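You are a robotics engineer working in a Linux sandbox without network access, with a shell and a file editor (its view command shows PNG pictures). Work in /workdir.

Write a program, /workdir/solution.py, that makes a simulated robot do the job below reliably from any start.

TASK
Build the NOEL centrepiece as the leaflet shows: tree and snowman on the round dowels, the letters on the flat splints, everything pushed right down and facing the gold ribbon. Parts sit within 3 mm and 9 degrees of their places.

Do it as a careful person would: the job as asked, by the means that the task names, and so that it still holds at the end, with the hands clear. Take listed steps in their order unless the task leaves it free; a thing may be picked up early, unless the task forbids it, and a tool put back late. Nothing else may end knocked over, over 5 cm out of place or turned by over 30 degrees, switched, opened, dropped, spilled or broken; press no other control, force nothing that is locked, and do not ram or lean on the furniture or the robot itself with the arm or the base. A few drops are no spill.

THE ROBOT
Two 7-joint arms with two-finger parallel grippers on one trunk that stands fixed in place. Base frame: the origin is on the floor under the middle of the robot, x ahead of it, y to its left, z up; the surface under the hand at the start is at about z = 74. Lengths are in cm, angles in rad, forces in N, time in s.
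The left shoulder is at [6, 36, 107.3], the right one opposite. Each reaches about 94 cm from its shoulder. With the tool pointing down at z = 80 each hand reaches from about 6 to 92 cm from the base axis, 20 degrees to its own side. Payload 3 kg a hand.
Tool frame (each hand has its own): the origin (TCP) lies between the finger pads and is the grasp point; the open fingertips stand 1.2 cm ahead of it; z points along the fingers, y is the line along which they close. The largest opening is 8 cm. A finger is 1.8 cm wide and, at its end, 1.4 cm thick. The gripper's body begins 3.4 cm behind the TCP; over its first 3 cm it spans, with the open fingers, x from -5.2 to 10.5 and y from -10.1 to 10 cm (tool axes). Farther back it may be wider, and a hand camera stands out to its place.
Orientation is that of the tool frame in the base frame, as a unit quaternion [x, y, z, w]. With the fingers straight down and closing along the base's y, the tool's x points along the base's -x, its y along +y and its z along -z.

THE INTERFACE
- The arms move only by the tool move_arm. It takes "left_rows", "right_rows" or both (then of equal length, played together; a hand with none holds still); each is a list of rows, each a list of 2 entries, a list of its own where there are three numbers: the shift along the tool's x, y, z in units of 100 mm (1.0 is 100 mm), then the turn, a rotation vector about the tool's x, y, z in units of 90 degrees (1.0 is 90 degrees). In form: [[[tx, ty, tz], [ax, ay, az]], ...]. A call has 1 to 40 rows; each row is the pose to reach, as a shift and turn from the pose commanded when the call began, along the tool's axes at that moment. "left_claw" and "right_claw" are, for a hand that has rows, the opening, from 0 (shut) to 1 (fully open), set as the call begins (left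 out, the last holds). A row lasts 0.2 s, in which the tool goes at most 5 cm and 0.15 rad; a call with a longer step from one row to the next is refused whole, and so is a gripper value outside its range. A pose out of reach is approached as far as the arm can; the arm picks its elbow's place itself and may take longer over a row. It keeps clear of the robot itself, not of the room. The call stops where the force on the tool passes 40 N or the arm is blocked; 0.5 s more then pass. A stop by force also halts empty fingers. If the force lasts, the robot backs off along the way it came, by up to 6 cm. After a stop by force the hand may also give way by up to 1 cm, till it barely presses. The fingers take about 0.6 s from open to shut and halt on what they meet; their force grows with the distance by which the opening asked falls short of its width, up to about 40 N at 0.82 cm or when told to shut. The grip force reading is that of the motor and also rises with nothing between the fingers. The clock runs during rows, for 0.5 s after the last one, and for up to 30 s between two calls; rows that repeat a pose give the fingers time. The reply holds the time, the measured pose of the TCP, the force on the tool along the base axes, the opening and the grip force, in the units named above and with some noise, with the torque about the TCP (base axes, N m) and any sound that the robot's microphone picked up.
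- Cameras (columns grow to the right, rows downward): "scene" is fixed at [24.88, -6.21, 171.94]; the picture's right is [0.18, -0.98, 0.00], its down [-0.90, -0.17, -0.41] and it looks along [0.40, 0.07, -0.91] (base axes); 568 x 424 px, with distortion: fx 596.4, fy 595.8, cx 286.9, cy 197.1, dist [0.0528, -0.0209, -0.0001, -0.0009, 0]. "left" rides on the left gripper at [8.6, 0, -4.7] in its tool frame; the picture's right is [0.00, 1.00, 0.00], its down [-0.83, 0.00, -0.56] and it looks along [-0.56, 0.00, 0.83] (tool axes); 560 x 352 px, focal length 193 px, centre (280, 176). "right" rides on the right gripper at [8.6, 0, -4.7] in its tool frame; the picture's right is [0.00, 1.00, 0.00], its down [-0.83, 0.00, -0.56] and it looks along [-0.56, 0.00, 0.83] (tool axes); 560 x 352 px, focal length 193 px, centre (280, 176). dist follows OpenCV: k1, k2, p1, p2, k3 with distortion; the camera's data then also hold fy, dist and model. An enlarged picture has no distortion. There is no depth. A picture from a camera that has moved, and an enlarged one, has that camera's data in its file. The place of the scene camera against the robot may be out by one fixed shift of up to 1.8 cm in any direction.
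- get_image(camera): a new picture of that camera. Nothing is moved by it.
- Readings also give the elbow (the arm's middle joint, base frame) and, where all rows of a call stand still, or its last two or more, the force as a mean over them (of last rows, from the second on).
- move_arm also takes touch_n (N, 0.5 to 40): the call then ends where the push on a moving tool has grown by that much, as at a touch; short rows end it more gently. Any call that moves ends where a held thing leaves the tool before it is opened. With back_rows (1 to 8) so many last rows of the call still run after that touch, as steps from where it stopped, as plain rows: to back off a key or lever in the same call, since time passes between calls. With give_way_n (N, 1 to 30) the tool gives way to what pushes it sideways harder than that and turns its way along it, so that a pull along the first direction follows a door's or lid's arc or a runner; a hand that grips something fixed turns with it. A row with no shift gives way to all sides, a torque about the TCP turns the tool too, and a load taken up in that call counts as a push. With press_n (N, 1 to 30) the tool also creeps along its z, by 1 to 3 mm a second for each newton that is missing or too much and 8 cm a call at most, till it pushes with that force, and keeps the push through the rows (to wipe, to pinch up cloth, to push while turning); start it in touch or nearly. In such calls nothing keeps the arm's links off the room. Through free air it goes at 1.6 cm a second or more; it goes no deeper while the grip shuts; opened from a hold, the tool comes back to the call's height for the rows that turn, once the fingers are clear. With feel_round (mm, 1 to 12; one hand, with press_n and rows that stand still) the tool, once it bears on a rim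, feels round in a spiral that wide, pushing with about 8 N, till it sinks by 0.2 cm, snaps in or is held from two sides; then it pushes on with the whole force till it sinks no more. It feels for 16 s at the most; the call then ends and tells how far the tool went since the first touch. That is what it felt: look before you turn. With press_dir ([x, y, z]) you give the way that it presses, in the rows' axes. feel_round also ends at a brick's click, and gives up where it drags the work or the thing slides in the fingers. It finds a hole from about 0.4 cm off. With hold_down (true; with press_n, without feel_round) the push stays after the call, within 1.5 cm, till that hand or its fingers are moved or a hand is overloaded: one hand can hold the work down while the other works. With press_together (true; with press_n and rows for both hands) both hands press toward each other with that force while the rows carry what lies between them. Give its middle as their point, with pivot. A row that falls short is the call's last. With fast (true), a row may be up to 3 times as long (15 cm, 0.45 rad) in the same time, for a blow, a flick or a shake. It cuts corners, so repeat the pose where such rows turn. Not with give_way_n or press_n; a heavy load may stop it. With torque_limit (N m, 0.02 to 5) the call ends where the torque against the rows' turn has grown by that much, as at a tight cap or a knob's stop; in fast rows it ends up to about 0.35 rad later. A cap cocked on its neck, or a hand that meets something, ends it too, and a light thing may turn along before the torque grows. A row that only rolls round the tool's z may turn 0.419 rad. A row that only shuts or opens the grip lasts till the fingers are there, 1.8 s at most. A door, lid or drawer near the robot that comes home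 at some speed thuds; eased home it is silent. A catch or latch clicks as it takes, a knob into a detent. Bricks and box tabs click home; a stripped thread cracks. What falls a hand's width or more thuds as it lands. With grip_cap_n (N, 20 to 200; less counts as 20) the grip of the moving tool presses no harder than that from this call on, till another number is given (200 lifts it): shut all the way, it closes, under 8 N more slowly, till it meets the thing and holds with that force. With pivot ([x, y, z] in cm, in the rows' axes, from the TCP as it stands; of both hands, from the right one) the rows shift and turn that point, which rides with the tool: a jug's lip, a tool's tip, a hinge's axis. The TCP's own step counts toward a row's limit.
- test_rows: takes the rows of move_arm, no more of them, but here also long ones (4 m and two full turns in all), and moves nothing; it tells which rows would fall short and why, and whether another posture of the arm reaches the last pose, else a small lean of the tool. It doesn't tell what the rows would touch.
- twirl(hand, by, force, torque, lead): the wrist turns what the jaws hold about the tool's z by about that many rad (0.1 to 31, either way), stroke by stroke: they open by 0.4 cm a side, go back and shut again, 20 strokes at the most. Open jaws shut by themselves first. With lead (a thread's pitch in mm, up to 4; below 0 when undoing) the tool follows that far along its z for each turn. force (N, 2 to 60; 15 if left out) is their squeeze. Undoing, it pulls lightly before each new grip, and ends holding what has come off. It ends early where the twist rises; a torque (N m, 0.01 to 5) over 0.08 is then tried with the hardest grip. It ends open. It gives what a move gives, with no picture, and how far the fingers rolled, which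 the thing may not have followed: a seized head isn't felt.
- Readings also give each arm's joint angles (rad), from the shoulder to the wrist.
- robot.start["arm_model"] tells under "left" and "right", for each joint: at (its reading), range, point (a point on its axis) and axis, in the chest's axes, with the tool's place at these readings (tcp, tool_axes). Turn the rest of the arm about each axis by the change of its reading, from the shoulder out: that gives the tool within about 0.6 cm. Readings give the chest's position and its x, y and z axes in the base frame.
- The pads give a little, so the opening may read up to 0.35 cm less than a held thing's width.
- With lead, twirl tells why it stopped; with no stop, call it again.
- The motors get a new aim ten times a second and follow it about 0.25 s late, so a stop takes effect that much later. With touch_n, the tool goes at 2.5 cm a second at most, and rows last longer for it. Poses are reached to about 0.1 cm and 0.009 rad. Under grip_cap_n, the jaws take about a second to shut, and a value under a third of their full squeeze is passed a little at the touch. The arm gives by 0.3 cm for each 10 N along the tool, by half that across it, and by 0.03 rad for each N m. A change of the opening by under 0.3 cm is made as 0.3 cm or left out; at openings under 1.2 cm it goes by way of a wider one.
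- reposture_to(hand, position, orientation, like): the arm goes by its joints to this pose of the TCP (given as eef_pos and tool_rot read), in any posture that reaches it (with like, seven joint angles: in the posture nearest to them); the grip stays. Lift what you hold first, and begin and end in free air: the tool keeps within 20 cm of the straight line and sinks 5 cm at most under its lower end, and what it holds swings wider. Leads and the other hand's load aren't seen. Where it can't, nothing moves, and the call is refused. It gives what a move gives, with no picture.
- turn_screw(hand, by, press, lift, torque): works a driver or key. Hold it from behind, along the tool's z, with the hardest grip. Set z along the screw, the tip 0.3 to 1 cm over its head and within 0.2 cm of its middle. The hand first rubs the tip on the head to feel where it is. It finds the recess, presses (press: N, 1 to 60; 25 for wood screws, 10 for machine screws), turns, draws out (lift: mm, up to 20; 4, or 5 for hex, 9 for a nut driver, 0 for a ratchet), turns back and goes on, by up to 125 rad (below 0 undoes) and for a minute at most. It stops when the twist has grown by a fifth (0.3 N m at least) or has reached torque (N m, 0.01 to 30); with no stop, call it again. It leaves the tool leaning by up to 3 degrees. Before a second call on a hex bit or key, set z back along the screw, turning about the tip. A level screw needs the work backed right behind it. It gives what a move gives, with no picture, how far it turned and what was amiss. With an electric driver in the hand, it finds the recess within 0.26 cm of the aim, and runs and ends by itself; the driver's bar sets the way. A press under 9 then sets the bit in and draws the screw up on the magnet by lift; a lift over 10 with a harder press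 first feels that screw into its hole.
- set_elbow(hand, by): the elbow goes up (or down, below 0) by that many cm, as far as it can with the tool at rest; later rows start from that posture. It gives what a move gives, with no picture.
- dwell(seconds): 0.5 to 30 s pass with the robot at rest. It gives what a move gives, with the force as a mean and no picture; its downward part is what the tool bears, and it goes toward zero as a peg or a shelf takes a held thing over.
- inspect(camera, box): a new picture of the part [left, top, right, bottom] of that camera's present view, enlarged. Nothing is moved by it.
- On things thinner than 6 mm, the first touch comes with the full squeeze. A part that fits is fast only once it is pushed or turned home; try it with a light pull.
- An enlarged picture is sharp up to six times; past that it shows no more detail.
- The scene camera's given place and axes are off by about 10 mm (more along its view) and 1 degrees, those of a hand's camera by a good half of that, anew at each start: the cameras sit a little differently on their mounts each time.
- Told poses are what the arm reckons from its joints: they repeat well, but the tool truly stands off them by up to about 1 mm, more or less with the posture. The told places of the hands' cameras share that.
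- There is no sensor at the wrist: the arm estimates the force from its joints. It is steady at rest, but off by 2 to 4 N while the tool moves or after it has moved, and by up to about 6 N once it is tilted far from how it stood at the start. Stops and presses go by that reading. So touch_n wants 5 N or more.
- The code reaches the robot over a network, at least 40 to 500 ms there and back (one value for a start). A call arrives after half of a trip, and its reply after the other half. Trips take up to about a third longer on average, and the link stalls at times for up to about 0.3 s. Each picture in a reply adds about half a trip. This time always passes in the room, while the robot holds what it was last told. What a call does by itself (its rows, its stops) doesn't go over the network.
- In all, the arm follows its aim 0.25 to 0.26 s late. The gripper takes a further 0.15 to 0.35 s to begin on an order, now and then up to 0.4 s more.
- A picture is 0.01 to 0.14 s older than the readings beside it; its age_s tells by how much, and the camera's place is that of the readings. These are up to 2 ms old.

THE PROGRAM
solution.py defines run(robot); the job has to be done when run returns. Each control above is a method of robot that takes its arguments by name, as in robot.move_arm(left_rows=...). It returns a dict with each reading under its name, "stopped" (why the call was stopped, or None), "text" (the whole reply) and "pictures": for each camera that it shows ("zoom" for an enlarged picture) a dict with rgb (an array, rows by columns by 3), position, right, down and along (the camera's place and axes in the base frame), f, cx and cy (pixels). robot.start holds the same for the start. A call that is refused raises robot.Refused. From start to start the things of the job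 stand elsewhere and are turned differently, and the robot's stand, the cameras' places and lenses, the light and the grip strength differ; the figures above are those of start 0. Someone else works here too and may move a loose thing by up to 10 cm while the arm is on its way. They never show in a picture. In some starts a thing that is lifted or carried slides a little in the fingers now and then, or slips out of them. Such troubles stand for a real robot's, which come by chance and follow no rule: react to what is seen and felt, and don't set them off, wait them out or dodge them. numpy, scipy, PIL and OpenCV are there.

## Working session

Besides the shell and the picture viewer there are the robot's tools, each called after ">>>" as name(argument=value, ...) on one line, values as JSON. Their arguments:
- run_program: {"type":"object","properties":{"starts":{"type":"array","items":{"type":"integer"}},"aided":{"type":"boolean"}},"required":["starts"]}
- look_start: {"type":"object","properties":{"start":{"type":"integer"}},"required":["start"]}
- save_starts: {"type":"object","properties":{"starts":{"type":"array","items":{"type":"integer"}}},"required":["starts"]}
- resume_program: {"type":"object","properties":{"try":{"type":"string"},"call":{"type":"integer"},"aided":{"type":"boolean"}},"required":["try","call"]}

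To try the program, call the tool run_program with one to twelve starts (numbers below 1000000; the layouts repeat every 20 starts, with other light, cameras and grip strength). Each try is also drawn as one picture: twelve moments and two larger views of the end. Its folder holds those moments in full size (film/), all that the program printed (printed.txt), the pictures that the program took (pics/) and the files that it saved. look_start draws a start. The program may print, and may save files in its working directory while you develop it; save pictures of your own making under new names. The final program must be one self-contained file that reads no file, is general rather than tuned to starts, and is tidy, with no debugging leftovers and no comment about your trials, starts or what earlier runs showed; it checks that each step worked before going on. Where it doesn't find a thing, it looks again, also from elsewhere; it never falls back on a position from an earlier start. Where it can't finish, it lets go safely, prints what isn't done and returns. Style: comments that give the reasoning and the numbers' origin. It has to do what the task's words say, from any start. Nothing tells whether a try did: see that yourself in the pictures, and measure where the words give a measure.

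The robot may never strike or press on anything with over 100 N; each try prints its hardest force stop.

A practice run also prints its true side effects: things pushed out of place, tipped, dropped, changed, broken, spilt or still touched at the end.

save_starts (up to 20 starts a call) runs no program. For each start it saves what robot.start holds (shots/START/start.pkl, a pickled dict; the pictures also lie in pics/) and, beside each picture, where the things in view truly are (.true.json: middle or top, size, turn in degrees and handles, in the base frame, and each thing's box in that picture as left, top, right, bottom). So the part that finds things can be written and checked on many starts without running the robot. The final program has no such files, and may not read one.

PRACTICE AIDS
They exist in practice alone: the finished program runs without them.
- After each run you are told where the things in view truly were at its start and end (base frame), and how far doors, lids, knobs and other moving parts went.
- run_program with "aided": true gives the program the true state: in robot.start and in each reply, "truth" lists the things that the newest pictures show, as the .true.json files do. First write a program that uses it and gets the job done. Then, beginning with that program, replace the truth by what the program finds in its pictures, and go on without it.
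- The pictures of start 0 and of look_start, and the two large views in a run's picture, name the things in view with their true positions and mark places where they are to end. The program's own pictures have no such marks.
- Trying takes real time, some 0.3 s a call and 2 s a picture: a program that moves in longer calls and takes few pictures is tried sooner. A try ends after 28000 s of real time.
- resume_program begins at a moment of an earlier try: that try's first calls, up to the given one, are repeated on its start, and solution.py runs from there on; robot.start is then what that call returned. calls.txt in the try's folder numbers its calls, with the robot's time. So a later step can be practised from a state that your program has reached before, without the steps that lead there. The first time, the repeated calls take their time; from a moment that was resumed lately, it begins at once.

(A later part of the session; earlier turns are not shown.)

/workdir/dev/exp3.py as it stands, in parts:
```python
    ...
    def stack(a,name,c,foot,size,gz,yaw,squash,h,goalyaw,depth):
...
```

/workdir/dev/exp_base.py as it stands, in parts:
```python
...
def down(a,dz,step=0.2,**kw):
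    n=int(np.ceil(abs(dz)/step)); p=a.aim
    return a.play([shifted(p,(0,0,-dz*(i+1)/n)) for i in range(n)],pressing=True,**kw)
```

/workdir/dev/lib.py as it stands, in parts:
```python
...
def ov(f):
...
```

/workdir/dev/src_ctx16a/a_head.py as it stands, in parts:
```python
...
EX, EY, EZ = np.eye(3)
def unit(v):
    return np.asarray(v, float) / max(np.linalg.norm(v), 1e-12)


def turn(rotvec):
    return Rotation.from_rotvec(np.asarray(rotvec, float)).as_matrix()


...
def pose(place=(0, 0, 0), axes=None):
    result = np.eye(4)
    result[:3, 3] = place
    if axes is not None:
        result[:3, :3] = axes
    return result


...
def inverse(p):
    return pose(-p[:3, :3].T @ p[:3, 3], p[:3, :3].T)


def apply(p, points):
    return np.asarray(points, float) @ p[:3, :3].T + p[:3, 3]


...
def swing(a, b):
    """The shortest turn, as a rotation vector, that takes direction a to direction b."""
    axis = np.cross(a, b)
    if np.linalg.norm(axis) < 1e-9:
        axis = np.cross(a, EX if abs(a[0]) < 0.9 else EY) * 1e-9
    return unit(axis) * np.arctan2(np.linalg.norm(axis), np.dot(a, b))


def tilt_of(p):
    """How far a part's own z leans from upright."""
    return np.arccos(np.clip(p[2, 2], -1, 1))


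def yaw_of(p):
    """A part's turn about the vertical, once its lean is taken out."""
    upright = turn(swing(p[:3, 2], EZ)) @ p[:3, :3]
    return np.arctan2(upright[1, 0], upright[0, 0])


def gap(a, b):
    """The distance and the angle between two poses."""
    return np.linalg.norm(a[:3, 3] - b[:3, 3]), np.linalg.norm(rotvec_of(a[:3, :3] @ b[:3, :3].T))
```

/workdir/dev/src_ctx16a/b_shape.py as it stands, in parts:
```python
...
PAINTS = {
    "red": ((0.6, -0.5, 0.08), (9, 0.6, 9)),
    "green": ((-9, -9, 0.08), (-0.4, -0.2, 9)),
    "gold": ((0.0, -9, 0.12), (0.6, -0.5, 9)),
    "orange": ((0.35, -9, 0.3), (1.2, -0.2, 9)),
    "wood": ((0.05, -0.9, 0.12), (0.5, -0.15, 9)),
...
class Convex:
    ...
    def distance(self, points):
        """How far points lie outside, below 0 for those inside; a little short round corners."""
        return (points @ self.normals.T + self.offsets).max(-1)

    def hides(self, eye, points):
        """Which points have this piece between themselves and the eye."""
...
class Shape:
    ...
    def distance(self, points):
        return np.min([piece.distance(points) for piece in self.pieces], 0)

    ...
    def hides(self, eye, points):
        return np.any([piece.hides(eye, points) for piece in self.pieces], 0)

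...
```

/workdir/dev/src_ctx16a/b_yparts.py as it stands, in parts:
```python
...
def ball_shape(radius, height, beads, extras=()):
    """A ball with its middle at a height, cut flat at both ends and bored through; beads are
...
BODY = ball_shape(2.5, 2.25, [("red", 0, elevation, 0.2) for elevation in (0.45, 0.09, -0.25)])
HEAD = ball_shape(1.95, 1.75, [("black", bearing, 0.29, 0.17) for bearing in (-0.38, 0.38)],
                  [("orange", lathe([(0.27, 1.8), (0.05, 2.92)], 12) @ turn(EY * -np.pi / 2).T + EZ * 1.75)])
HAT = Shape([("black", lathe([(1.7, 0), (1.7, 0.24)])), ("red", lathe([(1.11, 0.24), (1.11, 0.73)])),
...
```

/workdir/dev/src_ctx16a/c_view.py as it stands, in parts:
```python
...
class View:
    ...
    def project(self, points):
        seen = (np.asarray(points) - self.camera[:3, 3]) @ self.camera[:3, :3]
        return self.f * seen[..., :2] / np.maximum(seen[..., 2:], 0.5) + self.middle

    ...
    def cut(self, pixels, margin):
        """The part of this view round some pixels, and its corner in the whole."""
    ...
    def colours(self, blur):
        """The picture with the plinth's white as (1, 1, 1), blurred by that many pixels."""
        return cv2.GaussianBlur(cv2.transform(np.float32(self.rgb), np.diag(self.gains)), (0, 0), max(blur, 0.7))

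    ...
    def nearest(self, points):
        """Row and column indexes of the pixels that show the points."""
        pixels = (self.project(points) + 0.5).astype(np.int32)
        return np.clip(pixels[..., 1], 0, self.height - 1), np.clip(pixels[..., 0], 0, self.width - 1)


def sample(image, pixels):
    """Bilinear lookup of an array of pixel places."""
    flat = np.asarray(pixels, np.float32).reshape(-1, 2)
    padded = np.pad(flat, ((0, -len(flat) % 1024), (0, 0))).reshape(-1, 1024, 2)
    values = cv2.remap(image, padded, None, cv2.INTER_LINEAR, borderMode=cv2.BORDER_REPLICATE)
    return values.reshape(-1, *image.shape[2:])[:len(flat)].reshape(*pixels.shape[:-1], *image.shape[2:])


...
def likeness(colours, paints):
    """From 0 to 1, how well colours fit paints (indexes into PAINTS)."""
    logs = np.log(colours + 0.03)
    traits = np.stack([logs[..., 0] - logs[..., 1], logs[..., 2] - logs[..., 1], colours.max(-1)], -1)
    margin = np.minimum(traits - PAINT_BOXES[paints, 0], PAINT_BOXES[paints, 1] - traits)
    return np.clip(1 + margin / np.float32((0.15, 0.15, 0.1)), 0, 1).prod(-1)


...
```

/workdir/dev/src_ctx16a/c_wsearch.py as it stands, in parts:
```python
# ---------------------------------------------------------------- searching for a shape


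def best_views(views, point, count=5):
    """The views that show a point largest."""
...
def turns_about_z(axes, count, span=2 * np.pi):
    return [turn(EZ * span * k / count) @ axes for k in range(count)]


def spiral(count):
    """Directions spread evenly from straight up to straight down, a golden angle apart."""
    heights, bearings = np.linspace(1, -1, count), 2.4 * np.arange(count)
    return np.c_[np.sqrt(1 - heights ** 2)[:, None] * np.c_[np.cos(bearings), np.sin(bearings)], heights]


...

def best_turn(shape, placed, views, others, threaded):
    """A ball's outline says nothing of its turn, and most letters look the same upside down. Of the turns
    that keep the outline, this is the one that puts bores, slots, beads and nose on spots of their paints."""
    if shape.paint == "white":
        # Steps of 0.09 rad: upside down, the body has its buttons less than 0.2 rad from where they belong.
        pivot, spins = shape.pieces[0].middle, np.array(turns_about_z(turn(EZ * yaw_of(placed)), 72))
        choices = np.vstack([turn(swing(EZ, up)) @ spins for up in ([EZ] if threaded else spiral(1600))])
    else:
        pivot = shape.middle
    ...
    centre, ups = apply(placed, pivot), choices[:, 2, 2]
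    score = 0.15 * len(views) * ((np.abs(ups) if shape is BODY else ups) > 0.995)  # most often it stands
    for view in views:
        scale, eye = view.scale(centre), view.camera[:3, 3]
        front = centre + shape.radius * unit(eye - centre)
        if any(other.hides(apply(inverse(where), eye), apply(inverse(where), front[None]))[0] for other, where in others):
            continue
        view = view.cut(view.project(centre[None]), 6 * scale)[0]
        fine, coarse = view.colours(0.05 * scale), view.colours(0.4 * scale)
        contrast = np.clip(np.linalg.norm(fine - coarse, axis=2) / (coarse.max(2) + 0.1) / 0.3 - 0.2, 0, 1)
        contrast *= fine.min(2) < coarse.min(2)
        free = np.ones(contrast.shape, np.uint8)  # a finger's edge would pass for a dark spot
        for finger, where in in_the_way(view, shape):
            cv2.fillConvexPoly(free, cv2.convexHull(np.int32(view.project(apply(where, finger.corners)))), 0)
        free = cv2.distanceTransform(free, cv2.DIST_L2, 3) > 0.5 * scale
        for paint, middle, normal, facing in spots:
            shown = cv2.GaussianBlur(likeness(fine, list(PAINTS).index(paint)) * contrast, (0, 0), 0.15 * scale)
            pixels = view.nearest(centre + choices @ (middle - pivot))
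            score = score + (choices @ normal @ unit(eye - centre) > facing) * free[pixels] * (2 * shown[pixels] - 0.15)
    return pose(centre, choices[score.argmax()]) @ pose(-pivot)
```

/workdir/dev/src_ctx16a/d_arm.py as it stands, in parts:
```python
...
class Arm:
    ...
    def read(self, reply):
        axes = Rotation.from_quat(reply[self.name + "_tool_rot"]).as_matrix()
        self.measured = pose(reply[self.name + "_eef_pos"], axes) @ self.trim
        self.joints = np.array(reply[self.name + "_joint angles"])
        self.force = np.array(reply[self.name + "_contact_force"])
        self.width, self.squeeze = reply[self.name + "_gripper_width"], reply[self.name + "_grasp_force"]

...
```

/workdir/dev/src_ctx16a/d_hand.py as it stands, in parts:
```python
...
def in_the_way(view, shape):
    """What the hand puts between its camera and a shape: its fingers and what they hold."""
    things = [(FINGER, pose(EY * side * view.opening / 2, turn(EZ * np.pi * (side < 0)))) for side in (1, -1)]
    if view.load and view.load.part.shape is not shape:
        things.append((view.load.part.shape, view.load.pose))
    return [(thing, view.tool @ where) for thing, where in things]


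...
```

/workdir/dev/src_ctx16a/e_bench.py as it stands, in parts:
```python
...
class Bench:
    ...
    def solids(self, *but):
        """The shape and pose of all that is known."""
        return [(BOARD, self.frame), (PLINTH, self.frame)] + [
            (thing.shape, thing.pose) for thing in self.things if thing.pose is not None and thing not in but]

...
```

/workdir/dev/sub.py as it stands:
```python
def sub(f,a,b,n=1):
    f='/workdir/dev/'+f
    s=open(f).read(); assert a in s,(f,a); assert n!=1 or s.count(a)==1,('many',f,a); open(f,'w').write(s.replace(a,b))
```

View /tmp/m.png

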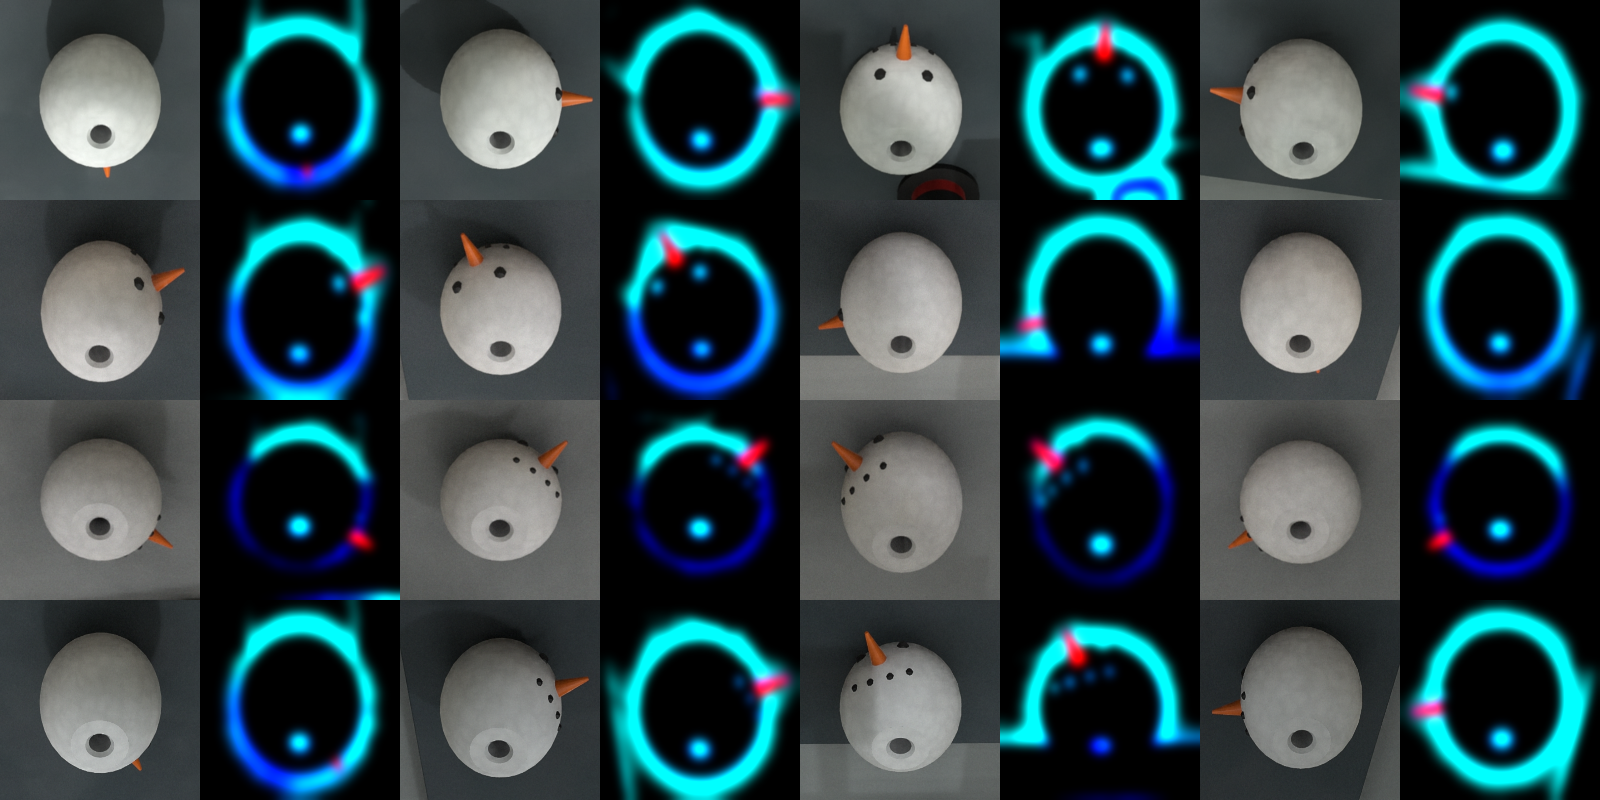

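```bash
cd /workdir/dev; cat > t.py <<'EOF'
from lib import *
import re
R='/workdir/runs/'
# measure the mouth dots on upside-down heads
for f in ('060_start119/ov/113_study_head','060_start117/ov/111_study_head','060_start113/ov/083_study_head','060_start113/ov/087_study_head'):
    d=ov(R+f+'.pkl'); X=d['X']; centre=apply(X,HEAD.pieces[0].middle)
    for view in d['views']:
        b,e=np.meshgrid(np.linspace(-.8,.8,321),np.linspace(-.8,.6,281))
        out=np.stack([-np.cos(e)*np.cos(b),-np.cos(e)*np.sin(b),np.sin(e)],-1)
        P=apply(X,EZ*1.75+out*1.98); face=(out@X[:3,:3].T*((view.camera[:3,3]-P)/np.linalg.norm(view.camera[:3,3]-P,axis=-1)[...,None])).sum(-1)
        im=sample(view.colours(1),view.project(P)).max(-1)
        n,lab,st,c=cv2.connectedComponentsWithStats(np.uint8((im<0.3)&(face>.45)))
        print(f[-20:],[(round(-.8+x*.005,2),round(-.8+y*.005,2),round(np.sqrt(s[4]/np.pi)*.005*1.98,2)) for (x,y),s in zip(c[1:],st[1:]) if s[4]>60])
EOF
python3 t.py; ls ../runs/0[456]*/ov/*study_head.pkl | wc -l;  ls ../runs/0[456]*/ov/*study_body.pkl | wc -l; grep -h "study the head" ../runs/0[456]*/log.txt | grep -vc "1\. *\]), 'yaw"; grep "study the \(head\|body\)" ../runs/0[456]*/log.txt | grep -v "0\., *1\.\]), 'yaw" | cut -c9-150
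```

```text
19/ov/113_study_head []
19/ov/113_study_head [(np.float64(-0.17), np.float64(-0.37), np.float64(0.08)), (np.float64(0.16), np.float64(-0.37), np.float64(0.08)), (np.float64(-0.48), np.float64(-0.3), np.float64(0.09))]
19/ov/113_study_head [(np.float64(-0.13), np.float64(-0.41), np.float64(0.1)), (np.float64(0.2), np.float64(-0.41), np.float64(0.09)), (np.float64(0.51), np.float64(-0.34), np.float64(0.09))]
19/ov/113_study_head []
17/ov/111_study_head []
17/ov/111_study_head [(np.float64(-0.18), np.float64(-0.36), np.float64(0.1)), (np.float64(-0.48), np.float64(-0.29), np.float64(0.1))]
17/ov/111_study_head [(np.float64(-0.16), np.float64(-0.38), np.float64(0.1)), (np.float64(0.18), np.float64(-0.38), np.float64(0.09)), (np.float64(-0.46), np.float64(-0.31), np.float64(0.11)), (np.float64(0.49), np.float64(-0.31), np.float64(0.09))]
17/ov/111_study_head []
13/ov/083_study_head []
13/ov/083_study_head [(np.float64(-0.48), np.float64(-0.28), np.float64(0.09))]
13/ov/083_study_head [(np.float64(-0.16), np.float64(-0.38), np.float64(0.09)), (np.float64(0.18), np.float64(-0.38), np.float64(0.07)), (np.float64(-0.46), np.float64(-0.32), np.float64(0.09)), (np.float64(0.49), np.float64(-0.31), np.float64(0.07))]
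13/ov/083_study_head [(np.float64(0.23), np.float64(-0.44), np.float64(0.06)), (np.float64(0.52), np.float64(-0.36), np.float64(0.09))]
13/ov/087_study_head []
13/ov/087_study_head [(np.float64(-0.5), np.float64(-0.28), np.float64(0.04))]
13/ov/087_study_head [(np.float64(-0.17), np.float64(-0.38), np.float64(0.09)), (np.float64(0.17), np.float64(-0.37), np.float64(0.08)), (np.float64(-0.48), np.float64(-0.31), np.float64(0.09)), (np.float64(0.47), np.float64(-0.31), np.float64(0.07))]
13/ov/087_study_head [(np.float64(0.23), np.float64(-0.43), np.float64(0.07)), (np.float64(0.53), np.float64(-0.35), np.float64(0.08))]
170
122
70
044_start34/log.txt: 512   610   study the head (array([ 55.7, -22.9,  76.7]), 'up', array([ 0.7 ,  0.72, -0.03]), 'yaw 135') [49] sc 0.89 see
044_start34/log.txt: 550   660   study the head (array([ 55.7, -22.9,  76.7]), 'up', array([ 0.7 ,  0.72, -0.01]), 'yaw 136') [55] sc 0.89 see
044_start34/log.txt: 564   683   study the head (array([ 55.7, -22.9,  76.7]), 'up', array([ 0.7 ,  0.72, -0.  ]), 'yaw 136') [56] sc 0.91 see
044_start34/log.txt: 578   706   study the head (array([ 55.7, -22.9,  76.7]), 'up', array([ 0.7 ,  0.72, -0.  ]), 'yaw 136') [57] sc 0.90 see
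044_start34/log.txt: 592   729   study the head (array([ 55.7, -22.9,  76.7]), 'up', array([ 0.7 ,  0.72, -0.  ]), 'yaw 136') [58] sc 0.91 see
044_start34/log.txt: 606   752   study the head (array([ 55.7, -22.9,  76.7]), 'up', array([ 0.7 ,  0.72, -0.  ]), 'yaw 136') [59] sc 0.90 see
044_start34/log.txt: 620   775   study the head (array([ 55.7, -22.9,  76.7]), 'up', array([ 0.7 ,  0.72, -0.01]), 'yaw 136') [60] sc 0.89 see
044_start34/log.txt: 634   798   study the head (array([ 55.7, -22.9,  76.7]), 'up', array([ 0.7 ,  0.72, -0.01]), 'yaw 136') [61] sc 0.91 see
044_start34/log.txt: 648   821   study the head (array([ 55.7, -22.9,  76.7]), 'up', array([ 0.7 ,  0.72, -0.  ]), 'yaw 136') [62] sc 0.90 see
049_start64/log.txt:1414  1778   study the head (array([ 59.7, -17.4,  77.2]), 'up', array([ 0.93,  0.06, -0.37]), 'yaw 54') 
049_start64/log.txt:1457  1848   study the head (array([ 60. , -16.3,  76.7]), 'up', array([ 0.88, -0.42,  0.21]), 'yaw -135') [204] sc 0.75 s
049_start64/log.txt:1500  1914   study the head (array([ 60.2, -16.1,  76.7]), 'up', array([ 0.88, -0.43,  0.19]), 'yaw -135') [207] sc 0.75 s
049_start64/log.txt:1543  1981   study the head (array([ 60.5, -15.8,  76.7]), 'up', array([ 0.89, -0.42,  0.19]), 'yaw -135') [210] sc 0.75 s
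049_start64/log.txt:1586  2047   study the head (array([ 60.6, -15.7,  76.5]), 'up', array([ 0.81, -0.55,  0.18]), 'yaw -160') [213] sc 0.80 s
049_start64/log.txt:1631  2119   study the head (array([ 60.7, -15.4,  76.6]), 'up', array([ 0.89, -0.41,  0.17]), 'yaw -136') [216] sc 0.78 s
049_start64/log.txt:1674  2185   study the head (array([ 60.9, -15.1,  76.6]), 'up', array([ 0.89, -0.43,  0.16]), 'yaw -136') [219] sc 0.79 s
049_start64/log.txt:1717  2252   study the head (array([ 61.1, -14.8,  76.6]), 'up', array([ 0.9 , -0.41,  0.17]), 'yaw -136') [222] sc 0.81 s
049_start64/log.txt:1762  2323   study the head (array([ 61.2, -14.6,  76.6]), 'up', array([ 0.89, -0.41,  0.19]), 'yaw -144') [225] sc 0.82 s
049_start64/log.txt:1805  2390   study the head (array([ 61.3, -14.4,  76.5]), 'up', array([-0.89,  0.42, -0.18]), 'yaw -74') [228] sc 0.88 se
049_start64/log.txt:1830  2433   study the head (array([ 61.3, -14.4,  76.5]), 'up', array([-0.89,  0.41, -0.18]), 'yaw -74') [230] sc 0.88 se
050_start70/log.txt: 542   746   study the body (array([ 71.5, -19.1,  76.5]), 'up', array([ 0.89, -0.11,  0.44]), 'yaw 81') [71] sc 0.85 seen
050_start70/log.txt: 585   836   study the body (array([ 71.5, -19.1,  76.5]), 'up', array([ 0.9 , -0.1 ,  0.42]), 'yaw 82') [74] sc 0.87 seen
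050_start70/log.txt: 628   925   study the body (array([ 71.5, -19.1,  76.5]), 'up', array([ 0.9 , -0.1 ,  0.43]), 'yaw 81') [77] sc 0.86 seen
050_start70/log.txt: 671  1014   study the body (array([ 71.5, -19.1,  76.5]), 'up', array([ 0.88, -0.1 ,  0.47]), 'yaw 83') [80] sc 0.85 seen
050_start70/log.txt: 716  1116   study the body (array([64.9, -9.7, 77.4]), 'up', array([-0.06,  0.62,  0.78]), 'yaw -173') [86] sc 0.88 seen 
050_start71/log.txt: 780  1031   study the body (array([65.5,  0.3, 76.4]), 'up', array([-0.68, -0.17, -0.72]), 'yaw 116') [95] sc 0.81 seen 8
050_start71/log.txt: 851  1148   study the body (array([61.6, -3.6, 77.3]), 'up', array([-0.53,  0.71,  0.46]), 'yaw 36') 
050_start71/log.txt: 916  1234   study the body (array([59.9, -9. , 77.3]), 'up', array([-0.48, -0.41, -0.77]), 'yaw -53') [110] sc 0.91 seen 
050_start71/log.txt: 976  1312   study the body (array([60. , -8.5, 77.3]), 'up', array([0.33, 0.52, 0.78]), 'yaw -40') [116] sc 0.87 seen 82 
050_start71/log.txt:1125  1508   study the head (array([ 65.5, -15. ,  76.5]), 'up', array([ 0.7 , -0.36, -0.61]), 'yaw -74') [132] sc 0.74 se
050_start71/log.txt:1248  1684   study the head (array([48.2,  0.1, 79.3]), 'up', array([-0.67,  0.73, -0.14]), 'yaw 11') [141] sc 0.73 seen 5
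050_start71/log.txt:1315  1775   study the head (array([47.9, -0.3, 79.2]), 'up', array([ 0.72, -0.69, -0.03]), 'yaw 85') [145] sc 0.81 seen 5
050_start71/log.txt:1360  1849   study the head (array([47.8, -0.4, 79.3]), 'up', array([ 0.73, -0.68, -0.03]), 'yaw 86') [148] sc 0.84 seen 6
050_start71/log.txt:1408  1927   study the head (array([48.2, -1. , 79.4]), 'up', array([ 0.67, -0.6 , -0.43]), 'yaw 73') [151] sc 0.80 seen 6
050_start71/log.txt:1451  1993   study the head (array([47.9, -0.9, 79.3]), 'up', array([ 0.67, -0.62, -0.41]), 'yaw 74') [154] sc 0.77 seen 6
051_start73/log.txt: 549   874   study the body (array([64.7, -4. , 77.2]), 'up', array([-0.  ,  0.01, -1.  ]), 'yaw 93') [74] sc 0.87 seen 91
051_start73/log.txt: 635  1020   study the body (array([ 53.4, -12.3,  79.9]), 'up', array([-0., -0., -1.]), 'yaw -113') [84] sc 0.81 seen 85 
051_start73/log.txt: 747  1229   study the body (array([65.9,  0.6, 77.2]), 'up', array([-0.97, -0.26,  0.01]), 'yaw -121') 
051_start73/log.txt: 793  1346   study the body (array([65.8,  0.8, 77.2]), 'up', array([-0.97, -0.26,  0.02]), 'yaw -121') [100] sc 0.84 seen
051_start73/log.txt: 873  1506   study the body (array([65.5, -3.8, 77.3]), 'up', array([-0.18,  0.92,  0.35]), 'yaw 145') 
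051_start74/log.txt: 673   924   study the head (array([ 59.9, -11.1,  76.7]), 'up', array([ 0.02,  0.01, -1.  ]), 'yaw 46') [88] sc 0.87 seen
051_start74/log.txt: 759  1054   study the head (array([ 47.9, -12.2,  84. ]), 'up', array([-0.02,  0.  , -1.  ]), 'yaw 167') [98] sc 0.90 see
051_start74/log.txt: 888  1242   study the head (array([61.4, -7. , 77.1]), 'up', array([ 1.  , -0.03,  0.01]), 'yaw 43') 
051_start74/log.txt: 931  1328   study the head (array([61.5, -7. , 77.1]), 'up', array([ 0.99, -0.07, -0.08]), 'yaw 41') [116] sc 0.88 seen 7
051_start74/log.txt:1016  1487   study the head (array([ 59.9, -17. ,  77.1]), 'up', array([-0.68,  0.71, -0.21]), 'yaw 179') [127] sc 0.85 se
051_start74/log.txt:1091  1612   study the head (array([ 60. , -22.8,  77.1]), 'up', array([-0.96, -0.17, -0.21]), 'yaw -125') [138] sc 0.89 s
051_start74/log.txt:1163  1729   study the head (array([ 60.2, -22.9,  77.1]), 'up', array([-0.96, -0.19, -0.19]), 'yaw -124') [149] sc 0.90 s
051_start74/log.txt:1245  1861   study the head (array([ 60.1, -22.9,  77.1]), 'up', array([-0.97, -0.16, -0.17]), 'yaw -126') [162] sc 0.90 s
051_start74/log.txt:1327  1990   study the head (array([ 60.2, -23.1,  77.1]), 'up', array([-0.97, -0.18, -0.17]), 'yaw -125') [175] sc 0.89 s
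051_start74/log.txt:1410  2118   study the head (array([ 60.1, -22.9,  77.1]), 'up', array([-0.97, -0.18, -0.16]), 'yaw -125') [188] sc 0.90 s
051_start74/log.txt:1493  2247   study the head (array([ 60.1, -23.1,  77.1]), 'up', array([-0.97, -0.18, -0.16]), 'yaw -125') [201] sc 0.90 s
051_start74/log.txt:1554  2348   study the head (array([ 60.1, -22.9,  77.1]), 'up', array([-0.92, -0.36, -0.15]), 'yaw -114') [210] sc 0.88 s
051_start75/log.txt: 739   886   study the body (array([58.1, -9.7, 77.3]), 'up', array([-0.75,  0.51,  0.43]), 'yaw 20') [97] sc 0.94 seen 77
051_start75/log.txt: 822   996   study the body (array([ 48.3, -12.2,  79.9]), 'up', array([ 0.01,  0.01, -1.  ]), 'yaw -85') [107] sc 0.83 se
051_start75/log.txt: 998  1253   study the body (array([ 65.7, -25.6,  76.4]), 'up', array([ 0.9 , -0.19, -0.39]), 'yaw 87') [130] sc 0.92 see
051_start75/log.txt:1022  1291   study the body (array([ 65.7, -25.6,  76.4]), 'up', array([ 0.9 , -0.21, -0.38]), 'yaw 93') [132] sc 0.87 see
051_start75/log.txt:1065  1348   study the body (array([ 56.6, -29.7,  77.3]), 'up', array([ 0.9 ,  0.27, -0.35]), 'yaw 138') [137] sc 0.90 se
051_start75/log.txt:1195  1560   study the body (array([ 58. , -20.8,  77.3]), 'up', array([-0.86, -0.4 , -0.33]), 'yaw -66') 
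051_start75/log.txt:1276  1691   study the body (array([ 59.9, -10.8,  77.3]), 'up', array([-0.64, -0.68,  0.36]), 'yaw -178') [159] sc 0.87 s
058_start111/log.txt: 690   864   study the head (array([ 53.5, -25.8,  76.5]), 'up', array([ 0.02, -0.64,  0.76]), 'yaw 136') [81] sc 0.83 se
058_start111/log.txt: 737   947   study the head (array([ 53.5, -25.8,  76.5]), 'up', array([ 0.02, -0.65,  0.76]), 'yaw 136') [84] sc 0.82 se
058_start111/log.txt: 782  1028   study the head (array([ 53.5, -25.8,  76.5]), 'up', array([ 0.02, -0.65,  0.76]), 'yaw 136') [87] sc 0.82 se
058_start111/log.txt: 829  1111   study the head (array([ 53.5, -25.8,  76.5]), 'up', array([ 0.02, -0.65,  0.76]), 'yaw 136') [90] sc 0.83 se
058_start111/log.txt: 874  1192   study the head (array([ 53.5, -25.8,  76.5]), 'up', array([ 0.03, -0.64,  0.77]), 'yaw 136') [93] sc 0.82 se
058_start111/log.txt: 921  1274   study the head (array([ 53.5, -25.8,  76.5]), 'up', array([ 0.01, -0.65,  0.76]), 'yaw 135') [96] sc 0.81 se
058_start111/log.txt: 966  1354   study the head (array([ 53.5, -25.8,  76.5]), 'up', array([ 0.01, -0.65,  0.76]), 'yaw 135') [99] sc 0.83 se
058_start111/log.txt:1013  1438   study the head (array([ 53.4, -25.8,  76.5]), 'up', array([-0.01, -0.65,  0.76]), 'yaw 135') [102] sc 0.83 s
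058_start111/log.txt:1058  1519   study the head (array([ 53.4, -25.8,  76.5]), 'up', array([-0.  , -0.65,  0.76]), 'yaw 135') [105] sc 0.82 s
058_start111/log.txt:1103  1597   study the head (array([ 53.5, -25.8,  76.5]), 'up', array([ 0.  , -0.65,  0.76]), 'yaw 135') [108] sc 0.82 s
058_start111/log.txt:1150  1678   study the head (array([ 53.5, -25.8,  76.5]), 'up', array([-0.01, -0.65,  0.76]), 'yaw 134') [111] sc 0.82 s
058_start111/log.txt:1197  1760   study the head (array([ 53.5, -25.8,  76.5]), 'up', array([-0.  , -0.65,  0.76]), 'yaw 135') [114] sc 0.82 s
058_start111/log.txt:1242  1842   study the head (array([ 53.5, -25.8,  76.5]), 'up', array([-0.01, -0.65,  0.76]), 'yaw 134') [117] sc 0.83 s
059_start111/log.txt: 649   861   study the head (array([ 53.5, -25.8,  76.5]), 'up', array([ 0.02, -0.65,  0.76]), 'yaw 136') [2] sc 0.83 see
059_start111/log.txt: 697   952   study the head (array([ 53.5, -25.8,  76.5]), 'up', array([ 0.01, -0.64,  0.77]), 'yaw 136') [5] sc 0.82 see
059_start111/log.txt: 745  1038   study the head (array([ 53.5, -25.8,  76.5]), 'up', array([ 0.02, -0.65,  0.76]), 'yaw 136') [11] sc 0.85 se
060_start113/log.txt: 576   802   study the head (array([ 60.2, -37.6,  76.6]), 'up', array([ 0.01,  0.  , -1.  ]), 'yaw -153') [74] sc 0.88 s
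060_start113/log.txt: 649   933   study the head (array([ 65.1, -19. ,  76.6]), 'up', array([-0.02, -0.01, -1.  ]), 'yaw -132') [83] sc 0.85 s
060_start113/log.txt: 699  1013   study the head (array([ 62.5, -13. ,  76.6]), 'up', array([-0.02, -0.  , -1.  ]), 'yaw -177') [87] sc 0.86 s
060_start113/log.txt: 799  1173   study the head (array([67.2, -3.7, 77. ]), 'up', array([ 0.97, -0.25,  0.01]), 'yaw 30') 
060_start113/log.txt: 844  1267   study the head (array([67.2, -3.7, 77. ]), 'up', array([ 0.97, -0.25,  0.01]), 'yaw 30') [99] sc 0.90 seen 7
060_start113/log.txt: 914  1392   study the head (array([65. ,  0.2, 77.2]), 'up', array([-0.87,  0.27, -0.4 ]), 'yaw 163') 
060_start113/log.txt: 993  1536   study the head (array([64.8,  5.6, 77.2]), 'up', array([ 0.86, -0.3 , -0.4 ]), 'yaw -19') 
060_start117/log.txt: 806   918   study the head (array([60. , -9.1, 76.5]), 'up', array([-0.94, -0.33, -0.  ]), 'yaw 70') [97] sc 0.93 seen 6
060_start117/log.txt: 851  1005   study the head (array([60.6, -9. , 76.5]), 'up', array([ 0.85,  0.28, -0.44]), 'yaw 147') [100] sc 0.89 seen
060_start117/log.txt: 941  1146   study the head (array([ 59.8, -19.1,  76.7]), 'up', array([-0.02, -0.02, -1.  ]), 'yaw -96') [111] sc 0.86 s
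060_start117/log.txt:1038  1275   study the head (array([ 61.3, -11.7,  77. ]), 'up', array([ 0.45, -0.8 , -0.41]), 'yaw -17') 
060_start117/log.txt:1142  1447   study the head  
060_start119/log.txt:1062  1280   study the head (array([ 64.4, -35.1,  75.8]), 'up', array([-0.  , -0.03, -1.  ]), 'yaw -53') [113] sc 0.88 s
060_start119/log.txt:1159  1416   study the head (array([ 51.7, -21. ,  77.2]), 'up', array([-0.7 ,  0.59, -0.4 ]), 'yaw -176') 
060_start119/log.txt:1232  1532   study the head (array([ 55. , -16.7,  76.7]), 'up', array([ 0.  ,  0.01, -1.  ]), 'yaw -133') [131] sc 0.87 
060_start119/log.txt:1367  1706   study the head (array([54.2,  1.5, 76.9]), 'up', array([0.09, 0.9 , 0.43]), 'yaw 129') [143] sc 0.89 seen 81
060_start119/log.txt:1412  1779   study the head (array([54.2,  1.5, 76.9]), 'up', array([0.09, 0.9 , 0.43]), 'yaw 129') [146] sc 0.89 seen 81
060_start119/log.txt:1483  1867   study the head (array([54.7,  6.7, 77.1]), 'up', array([0.65, 0.63, 0.41]), 'yaw 44') 
060_start119/log.txt:1528  1942   study the head (array([54.7,  6.6, 77.1]), 'up', array([0.64, 0.64, 0.42]), 'yaw 45') [155] sc 0.89 seen 87 
060_start119/log.txt:1571  2016   study the head (array([55.2,  1. , 77.1]), 'up', array([-0.91,  0.02,  0.42]), 'yaw 178') [161] sc 0.91 seen
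060_start119/log.txt:1648  2120   study the head (array([55.4,  1. , 77.1]), 'up', array([-0.91,  0.01,  0.42]), 'yaw 179') [166] sc 0.91 seen
060_start119/log.txt:1753  2265   study the head (array([53. ,  3.3, 76.5]), 'up', array([-0.  ,  0.02, -1.  ]), 'yaw 118') [174] sc 0.87 seen
060_start119/log.txt:1886  2428   study the head (array([61.2, -2.7, 76.3]), 'up', array([-0.68, -0.73, -0.01]), 'yaw -133') [183] sc 0.89 see
060_start119/log.txt:1931  2497   study the head (array([61.3, -2.2, 76.3]), 'up', array([-0.71, -0.57,  0.41]), 'yaw -141') [186] sc 0.90 see
060_start119/log.txt:1978  2566   study the head (array([54.9, -1.9, 77.1]), 'up', array([-0.46, -0.46,  0.76]), 'yaw -135') [192] sc 0.88 see
```

```bash
cd /workdir/dev; cat > e.py <<'EOF'
from sub import sub
sub('src/b_yparts.py','''HEAD = ball_shape(1.95, 1.75, [("black", bearing, 0.29, 0.17) for bearing in (-0.38, 0.38)],
''','''FACE = ((0.38, 0.29, 0.17), (0.17, -0.37, 0.1), (0.48, -0.3, 0.1))  # its one half: an eye, and two beads of the mouth
HEAD = ball_shape(1.95, 1.75, [("dark", side * bearing, *rest) for bearing, *rest in FACE for side in (-1, 1)],
''')
sub('src/c_wsearch.py','''        fine, coarse = view.colours(0.05 * scale), view.colours(0.4 * scale)
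        contrast = np.clip(np.linalg.norm(fine - coarse, axis=2) / (coarse.max(2) + 0.1) / 0.3 - 0.2, 0, 1)
        contrast *= fine.min(2) < coarse.min(2)
''','''        # A spot is what a closing fills: the dark ground beside an outline is too wide for that.
        fine, kernel = view.colours(0.05 * scale), np.ones((2 * int(0.6 * scale) + 1,) * 2, np.uint8)
        filled = cv2.morphologyEx(fine, cv2.MORPH_CLOSE, kernel)
        contrast = np.clip((filled - fine).max(2) / (filled.max(2) + 0.1) / 0.3 - 0.4, 0, 1)
''')
EOF
python3 e.py
cat > t.py <<'EOF'
from lib import *
import inspect,re,sys
def load_bt(path):
    src=open(path).read(); src=src[src.index('def best_turn'):].replace('return pose(centre, choices[score.argmax()]) @ pose(-pivot)','return choices,score')
    g=dict(globals()); exec(src,g); return g['best_turn']
new=load_bt('src/c_wsearch.py')
out=[]
for f in sorted(glob.glob('/workdir/runs/0[56]*/ov/*study_%s.pkl'%sys.argv[1])):
    d=ov(f); X=d['X']; sh=d['part'].shape
    c,s=new(sh,X,d['views'],d['bench'].solids(d['part']),False)
    B=c[s.argmax()]; ang=np.arccos(np.clip((np.einsum('nij,ij->n',c,B)-1)/2,-1,1))
    m=s.max()-s[ang>0.6].max(); diff=np.degrees(gap(X,pose(X[:3,3],B))[1])
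    out.append((m,diff,s.max(),f[14:-4],np.degrees(np.arccos(B[2,2])),np.degrees(tilt_of(X)),len(d['views'])))
out.sort()
print(len(out),np.percentile([o[0] for o in out],[5,25,50,75]))
for k,o in enumerate(out):
    if k<12 or o[1]>12: print('margin %.2f diff %3.0f best %.2f %s tilt new %.0f old %.0f n%d'%o)
EOF
time python3 t.py head
```

```text
120 [0.369 0.857 1.52  2.007]
margin 0.01 diff 178 best 5.29 050_start71/ov/151_study_head tilt new 61 old 115 n4
margin 0.05 diff 171 best 3.02 050_start71/ov/145_study_head tilt new 80 old 92 n4
margin 0.06 diff 178 best 8.96 051_start74/ov/088_study_head tilt new 3 old 179 n4
margin 0.14 diff  74 best 2.63 050_start71/ov/141_study_head tilt new 158 old 98 n4
margin 0.17 diff  15 best 4.77 050_start71/ov/154_study_head tilt new 119 old 114 n4
margin 0.29 diff   2 best 6.81 060_start119/ov/174_study_head tilt new 177 old 179 n4
margin 0.37 diff 178 best 4.96 050_start71/ov/148_study_head tilt new 89 old 92 n4
margin 0.42 diff   2 best 8.24 060_start117/ov/111_study_head tilt new 180 old 179 n4
margin 0.43 diff   2 best 8.33 060_start113/ov/083_study_head tilt new 180 old 179 n4
margin 0.48 diff   5 best 5.09 060_start117/ov/097_study_head tilt new 95 old 90 n4
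margin 0.51 diff  19 best 4.58 060_start117/ov/100_study_head tilt new 115 old 116 n4
margin 0.54 diff   0 best 9.08 050_start66/ov/075_study_head tilt new 0 old 0 n4
margin 0.57 diff 178 best 6.52 058_start111/ov/105_study_head tilt new 141 old 41 n4
margin 0.59 diff 180 best 6.40 058_start111/ov/090_study_head tilt new 141 old 40 n4
margin 0.59 diff 177 best 6.51 058_start111/ov/111_study_head tilt new 138 old 41 n4
margin 0.60 diff 177 best 6.45 058_start111/ov/117_study_head tilt new 138 old 41 n4
margin 0.61 diff 179 best 6.62 058_start111/ov/108_study_head tilt new 141 old 41 n4
margin 0.65 diff 179 best 6.51 059_start111/ov/002_study_head tilt new 141 old 40 n4
margin 0.68 diff 179 best 6.23 058_start111/ov/099_study_head tilt new 141 old 41 n4
margin 0.70 diff 179 best 6.26 058_start111/ov/087_study_head tilt new 141 old 41 n4
margin 0.70 diff 178 best 6.40 058_start111/ov/102_study_head tilt new 141 old 41 n4
margin 0.76 diff 179 best 6.71 058_start111/ov/084_study_head tilt new 141 old 40 n4
margin 0.83 diff 180 best 6.44 058_start111/ov/081_study_head tilt new 141 old 40 n4
margin 0.83 diff 179 best 6.74 058_start111/ov/096_study_head tilt new 141 old 40 n4
margin 0.86 diff 179 best 6.73 058_start111/ov/114_study_head tilt new 141 old 40 n4
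margin 0.88 diff 179 best 6.75 059_start111/ov/005_study_head tilt new 141 old 40 n4
margin 0.94 diff 180 best 6.61 058_start111/ov/093_study_head tilt new 141 old 40 n4
margin 0.97 diff 179 best 6.68 059_start111/ov/011_study_head tilt new 141 old 40 n4
margin 1.00 diff 179 best 7.36 050_start71/ov/132_study_head tilt new 59 old 128 n4
margin 2.00 diff 179 best 10.86 060_start119/ov/131_study_head tilt new 3 old 179 n4
margin 2.51 diff 180 best 10.50 060_start113/ov/074_study_head tilt new 0 old 179 n4/workdir/dev/t.py:13: RuntimeWarning: invalid value encountered in arccos
  out.append((m,diff,s.max(),f[14:-4],np.degrees(np.arccos(B[2,2])),np.degrees(tilt_of(X)),len(d['views'])))

real	2m55.889s
user	4m51.836s
sys	0m0.623s
```

```bash
cd /workdir/dev; python3 - <<'EOF'
s=open('src/c_wsearch.py').read()
i=s.index('def best_turn')
s=s[:i]+'''def spots_in(view, shape, scale):
    """For the paints of a shape's marks, how much of a spot each pixel is, blurred by SPOT_BLUR. A spot is
    what a closing fills: the dark ground beside an outline is too wide for that."""
    colours = view.colours(0.04 * scale)
    filled = cv2.morphologyEx(colours, cv2.MORPH_CLOSE, np.ones((2 * int(0.6 * scale) + 1,) * 2, np.uint8))
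    contrast = np.clip((filled - colours).max(2) / (filled.max(2) + 0.1) / 0.3 - 0.4, 0, 1)
    return {paint: cv2.GaussianBlur(likeness(colours, list(PAINTS).index(paint)) * (1 if paint == "orange" else contrast),
                                    (0, 0), SPOT_BLUR * scale) for paint in ("dark", "red", "orange")}


def best_turn(shape, placed, views, others, threaded):
    """A ball's outline says nothing of its turn, and most letters look the same upside down. Of the turns
    that keep the outline, this is the one that puts bores, slots, beads and nose on spots of their paints and sizes."""
    if shape.paint == "white":
        # Steps of 0.09 rad: upside down, the body has its buttons less than 0.2 rad from where they belong.
        # Each turn has its twin upside down, with the same bore and nose, so that only the beads decide.
        pivot, spins = shape.pieces[0].middle, np.array(turns_about_z(turn(EZ * yaw_of(placed)), 72))
        choices = np.vstack([turn(swing(EZ, up)) @ spins for up in ([EZ] if threaded else spiral(1600)[:800])])
        choices = choices if threaded else np.vstack([choices, choices @ turn(EX * np.pi)])
    else:
        pivot = shape.middle
        choices = placed[:3, :3] @ [flip for flip in map(turn, (0 * EX, *np.pi * np.eye(3)))
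                                    if shape.distance((shape.corners - pivot) @ flip + pivot).max() < 0.1]
    centre, score = apply(placed, pivot), 0.1 * len(views) * (np.abs(choices[:, 2, 2]) > 0.995)  # most often it stands
    for view in views:
        scale, eye = view.scale(centre), view.camera[:3, 3]
        front = centre + shape.radius * unit(eye - centre)
        if any(other.hides(apply(inverse(where), eye), apply(inverse(where), front[None]))[0] for other, where in others):
            continue
        view = view.cut(view.project(centre[None]), 6 * scale)[0]
        free = np.ones((view.height, view.width), np.uint8)  # a finger's edge would pass for a dark spot
        for finger, where in in_the_way(view, shape):
            cv2.fillConvexPoly(free, cv2.convexHull(np.int32(view.project(apply(where, finger.corners)))), 0)
        free, shown = cv2.distanceTransform(free, cv2.DIST_L2, 3) > 0.5 * scale, spots_in(view, shape, scale)
        for paint, middle, normal, radius in [*shape.marks, *[("orange", HEAD.pieces[1].middle, -EX, 0.2)] * (shape is HEAD)]:
            points = centre + choices @ (middle - pivot)
            pixels, facing = view.nearest(points), np.sum(choices @ normal * (eye - points), 1) / np.linalg.norm(eye - centre)
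            area = radius ** 2 * (facing > -0.3 if paint == "orange" else facing * (facing > 0.3))  # the nose stands out
            due = area / (area + 2 * SPOT_BLUR ** 2)
            score = score + free[pixels] * due * (2 * shown[paint][pixels] - due)  # what it takes off the squared error
    return pose(centre, choices[score.argmax()]) @ pose(-pivot)
'''
s=s.replace('''# ---------------------------------------------------------------- searching for a shape

''','''# ---------------------------------------------------------------- searching for a shape

SPOT_BLUR = 0.15  # about what a bead may be out by
''')
open('src/c_wsearch.py','w').write(s)
EOF
cat > t1.py <<'EOF'
from lib import *
import collections
D=collections.defaultdict(list)
for kind in ('study_head','study_body','exam_N','exam_E','study_N','study_E','study_O','study_L'):
  for f in sorted(glob.glob('/workdir/runs/0[56]*/ov/*%s.pkl'%kind))[-40:]:
    if '113' in f or '119' in f or '111' in f: continue
    d=ov(f); X=d['X']; sh=d['part'].shape; centre=apply(X,sh.middle)
    for view in d['views']:
        scale,eye=view.scale(centre),view.camera[:3,3]; view=view.cut(view.project(centre[None]),6*scale)[0]; shown=spots_in(view,sh,scale)
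        for paint,middle,normal,radius in [*sh.marks,*[("orange",HEAD.pieces[1].middle,-EX,0.2)]*(sh is HEAD)]:
            p=apply(X,middle); facing=X[:3,:3]@normal@unit(eye-p)
            if facing>(-.6 if paint=='orange' else 0.1): D[(kind[-4:],paint,radius,round(facing*5)/5)].append(shown[paint][view.nearest(p)])
for k in sorted(D):
    a=k[2]**2*(1 if k[1]=='orange' else k[3]); print(k,len(D[k]),np.percentile(D[k],[10,50,90]).round(2),'due %.2f'%(a/(a+.045)))
EOF
python3 t1.py
```

```text
('body', 'dark', 0.38, 0.6) 72 [0.75 0.81 0.86] due 0.66
('body', 'dark', 0.38, 0.8) 75 [0.76 0.85 0.89] due 0.72
('body', 'dark', 0.38, 1.0) 1 [0.9 0.9 0.9] due 0.76
('body', 'red', 0.2, 0.2) 61 [0.02 0.16 0.31] due 0.15
('body', 'red', 0.2, 0.4) 39 [0.23 0.37 0.45] due 0.26
('body', 'red', 0.2, 0.6) 46 [0.41 0.49 0.54] due 0.35
('body', 'red', 0.2, 0.8) 35 [0.56 0.62 0.65] due 0.42
('body', 'red', 0.2, 1.0) 1 [0.67 0.67 0.67] due 0.47
('dy_E', 'dark', 0.18, 0.2) 2 [0.01 0.05 0.09] due 0.13
('dy_E', 'dark', 0.18, 0.4) 1 [0.35 0.35 0.35] due 0.22
('dy_E', 'dark', 0.18, 0.6) 1 [0.4 0.4 0.4] due 0.30
('dy_L', 'dark', 0.18, 0.2) 5 [0.   0.01 0.16] due 0.13
('dy_L', 'dark', 0.18, 0.4) 2 [0.19 0.39 0.59] due 0.22
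('dy_L', 'dark', 0.18, 0.6) 1 [0.5 0.5 0.5] due 0.30
('dy_N', 'dark', 0.18, 0.2) 2 [0.13 0.47 0.8 ] due 0.13
('dy_N', 'dark', 0.18, 0.8) 1 [0.04 0.04 0.04] due 0.37
('dy_N', 'dark', 0.18, 1.0) 1 [0.37 0.37 0.37] due 0.42
('dy_O', 'dark', 0.18, 0.2) 2 [0.67 0.72 0.78] due 0.13
('dy_O', 'dark', 0.18, 0.4) 1 [0.19 0.19 0.19] due 0.22
('head', 'dark', 0.1, 0.2) 28 [0.26 0.37 0.53] due 0.04
('head', 'dark', 0.1, 0.4) 2 [0.39 0.42 0.45] due 0.08
('head', 'dark', 0.1, 0.6) 1 [0.38 0.38 0.38] due 0.12
('head', 'dark', 0.17, 0.2) 6 [0.28 0.38 0.43] due 0.11
('head', 'dark', 0.17, 0.4) 10 [0.38 0.43 0.59] due 0.20
('head', 'dark', 0.17, 0.6) 7 [0.38 0.43 0.5 ] due 0.28
('head', 'dark', 0.17, 0.8) 11 [0.44 0.47 0.51] due 0.34
('head', 'dark', 0.38, 0.2) 2 [0. 0. 0.] due 0.39
('head', 'dark', 0.38, 0.4) 1 [0.48 0.48 0.48] due 0.56
('head', 'dark', 0.38, 0.6) 8 [0.62 0.78 0.82] due 0.66
('head', 'dark', 0.38, 0.8) 27 [0.75 0.83 0.87] due 0.72
('head', 'orange', 0.2, -0.6) 4 [0.33 0.38 0.45] due 0.47
('head', 'orange', 0.2, -0.4) 4 [0.54 0.64 0.68] due 0.47
('head', 'orange', 0.2, -0.2) 7 [0.71 0.73 0.76] due 0.47
('head', 'orange', 0.2, 0.0) 8 [0.75 0.78 0.79] due 0.47
('head', 'orange', 0.2, 0.2) 1 [0.81 0.81 0.81] due 0.47
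('head', 'orange', 0.2, 0.4) 4 [0.82 0.84 0.85] due 0.47
('head', 'orange', 0.2, 0.6) 4 [0.8  0.81 0.83] due 0.47
```

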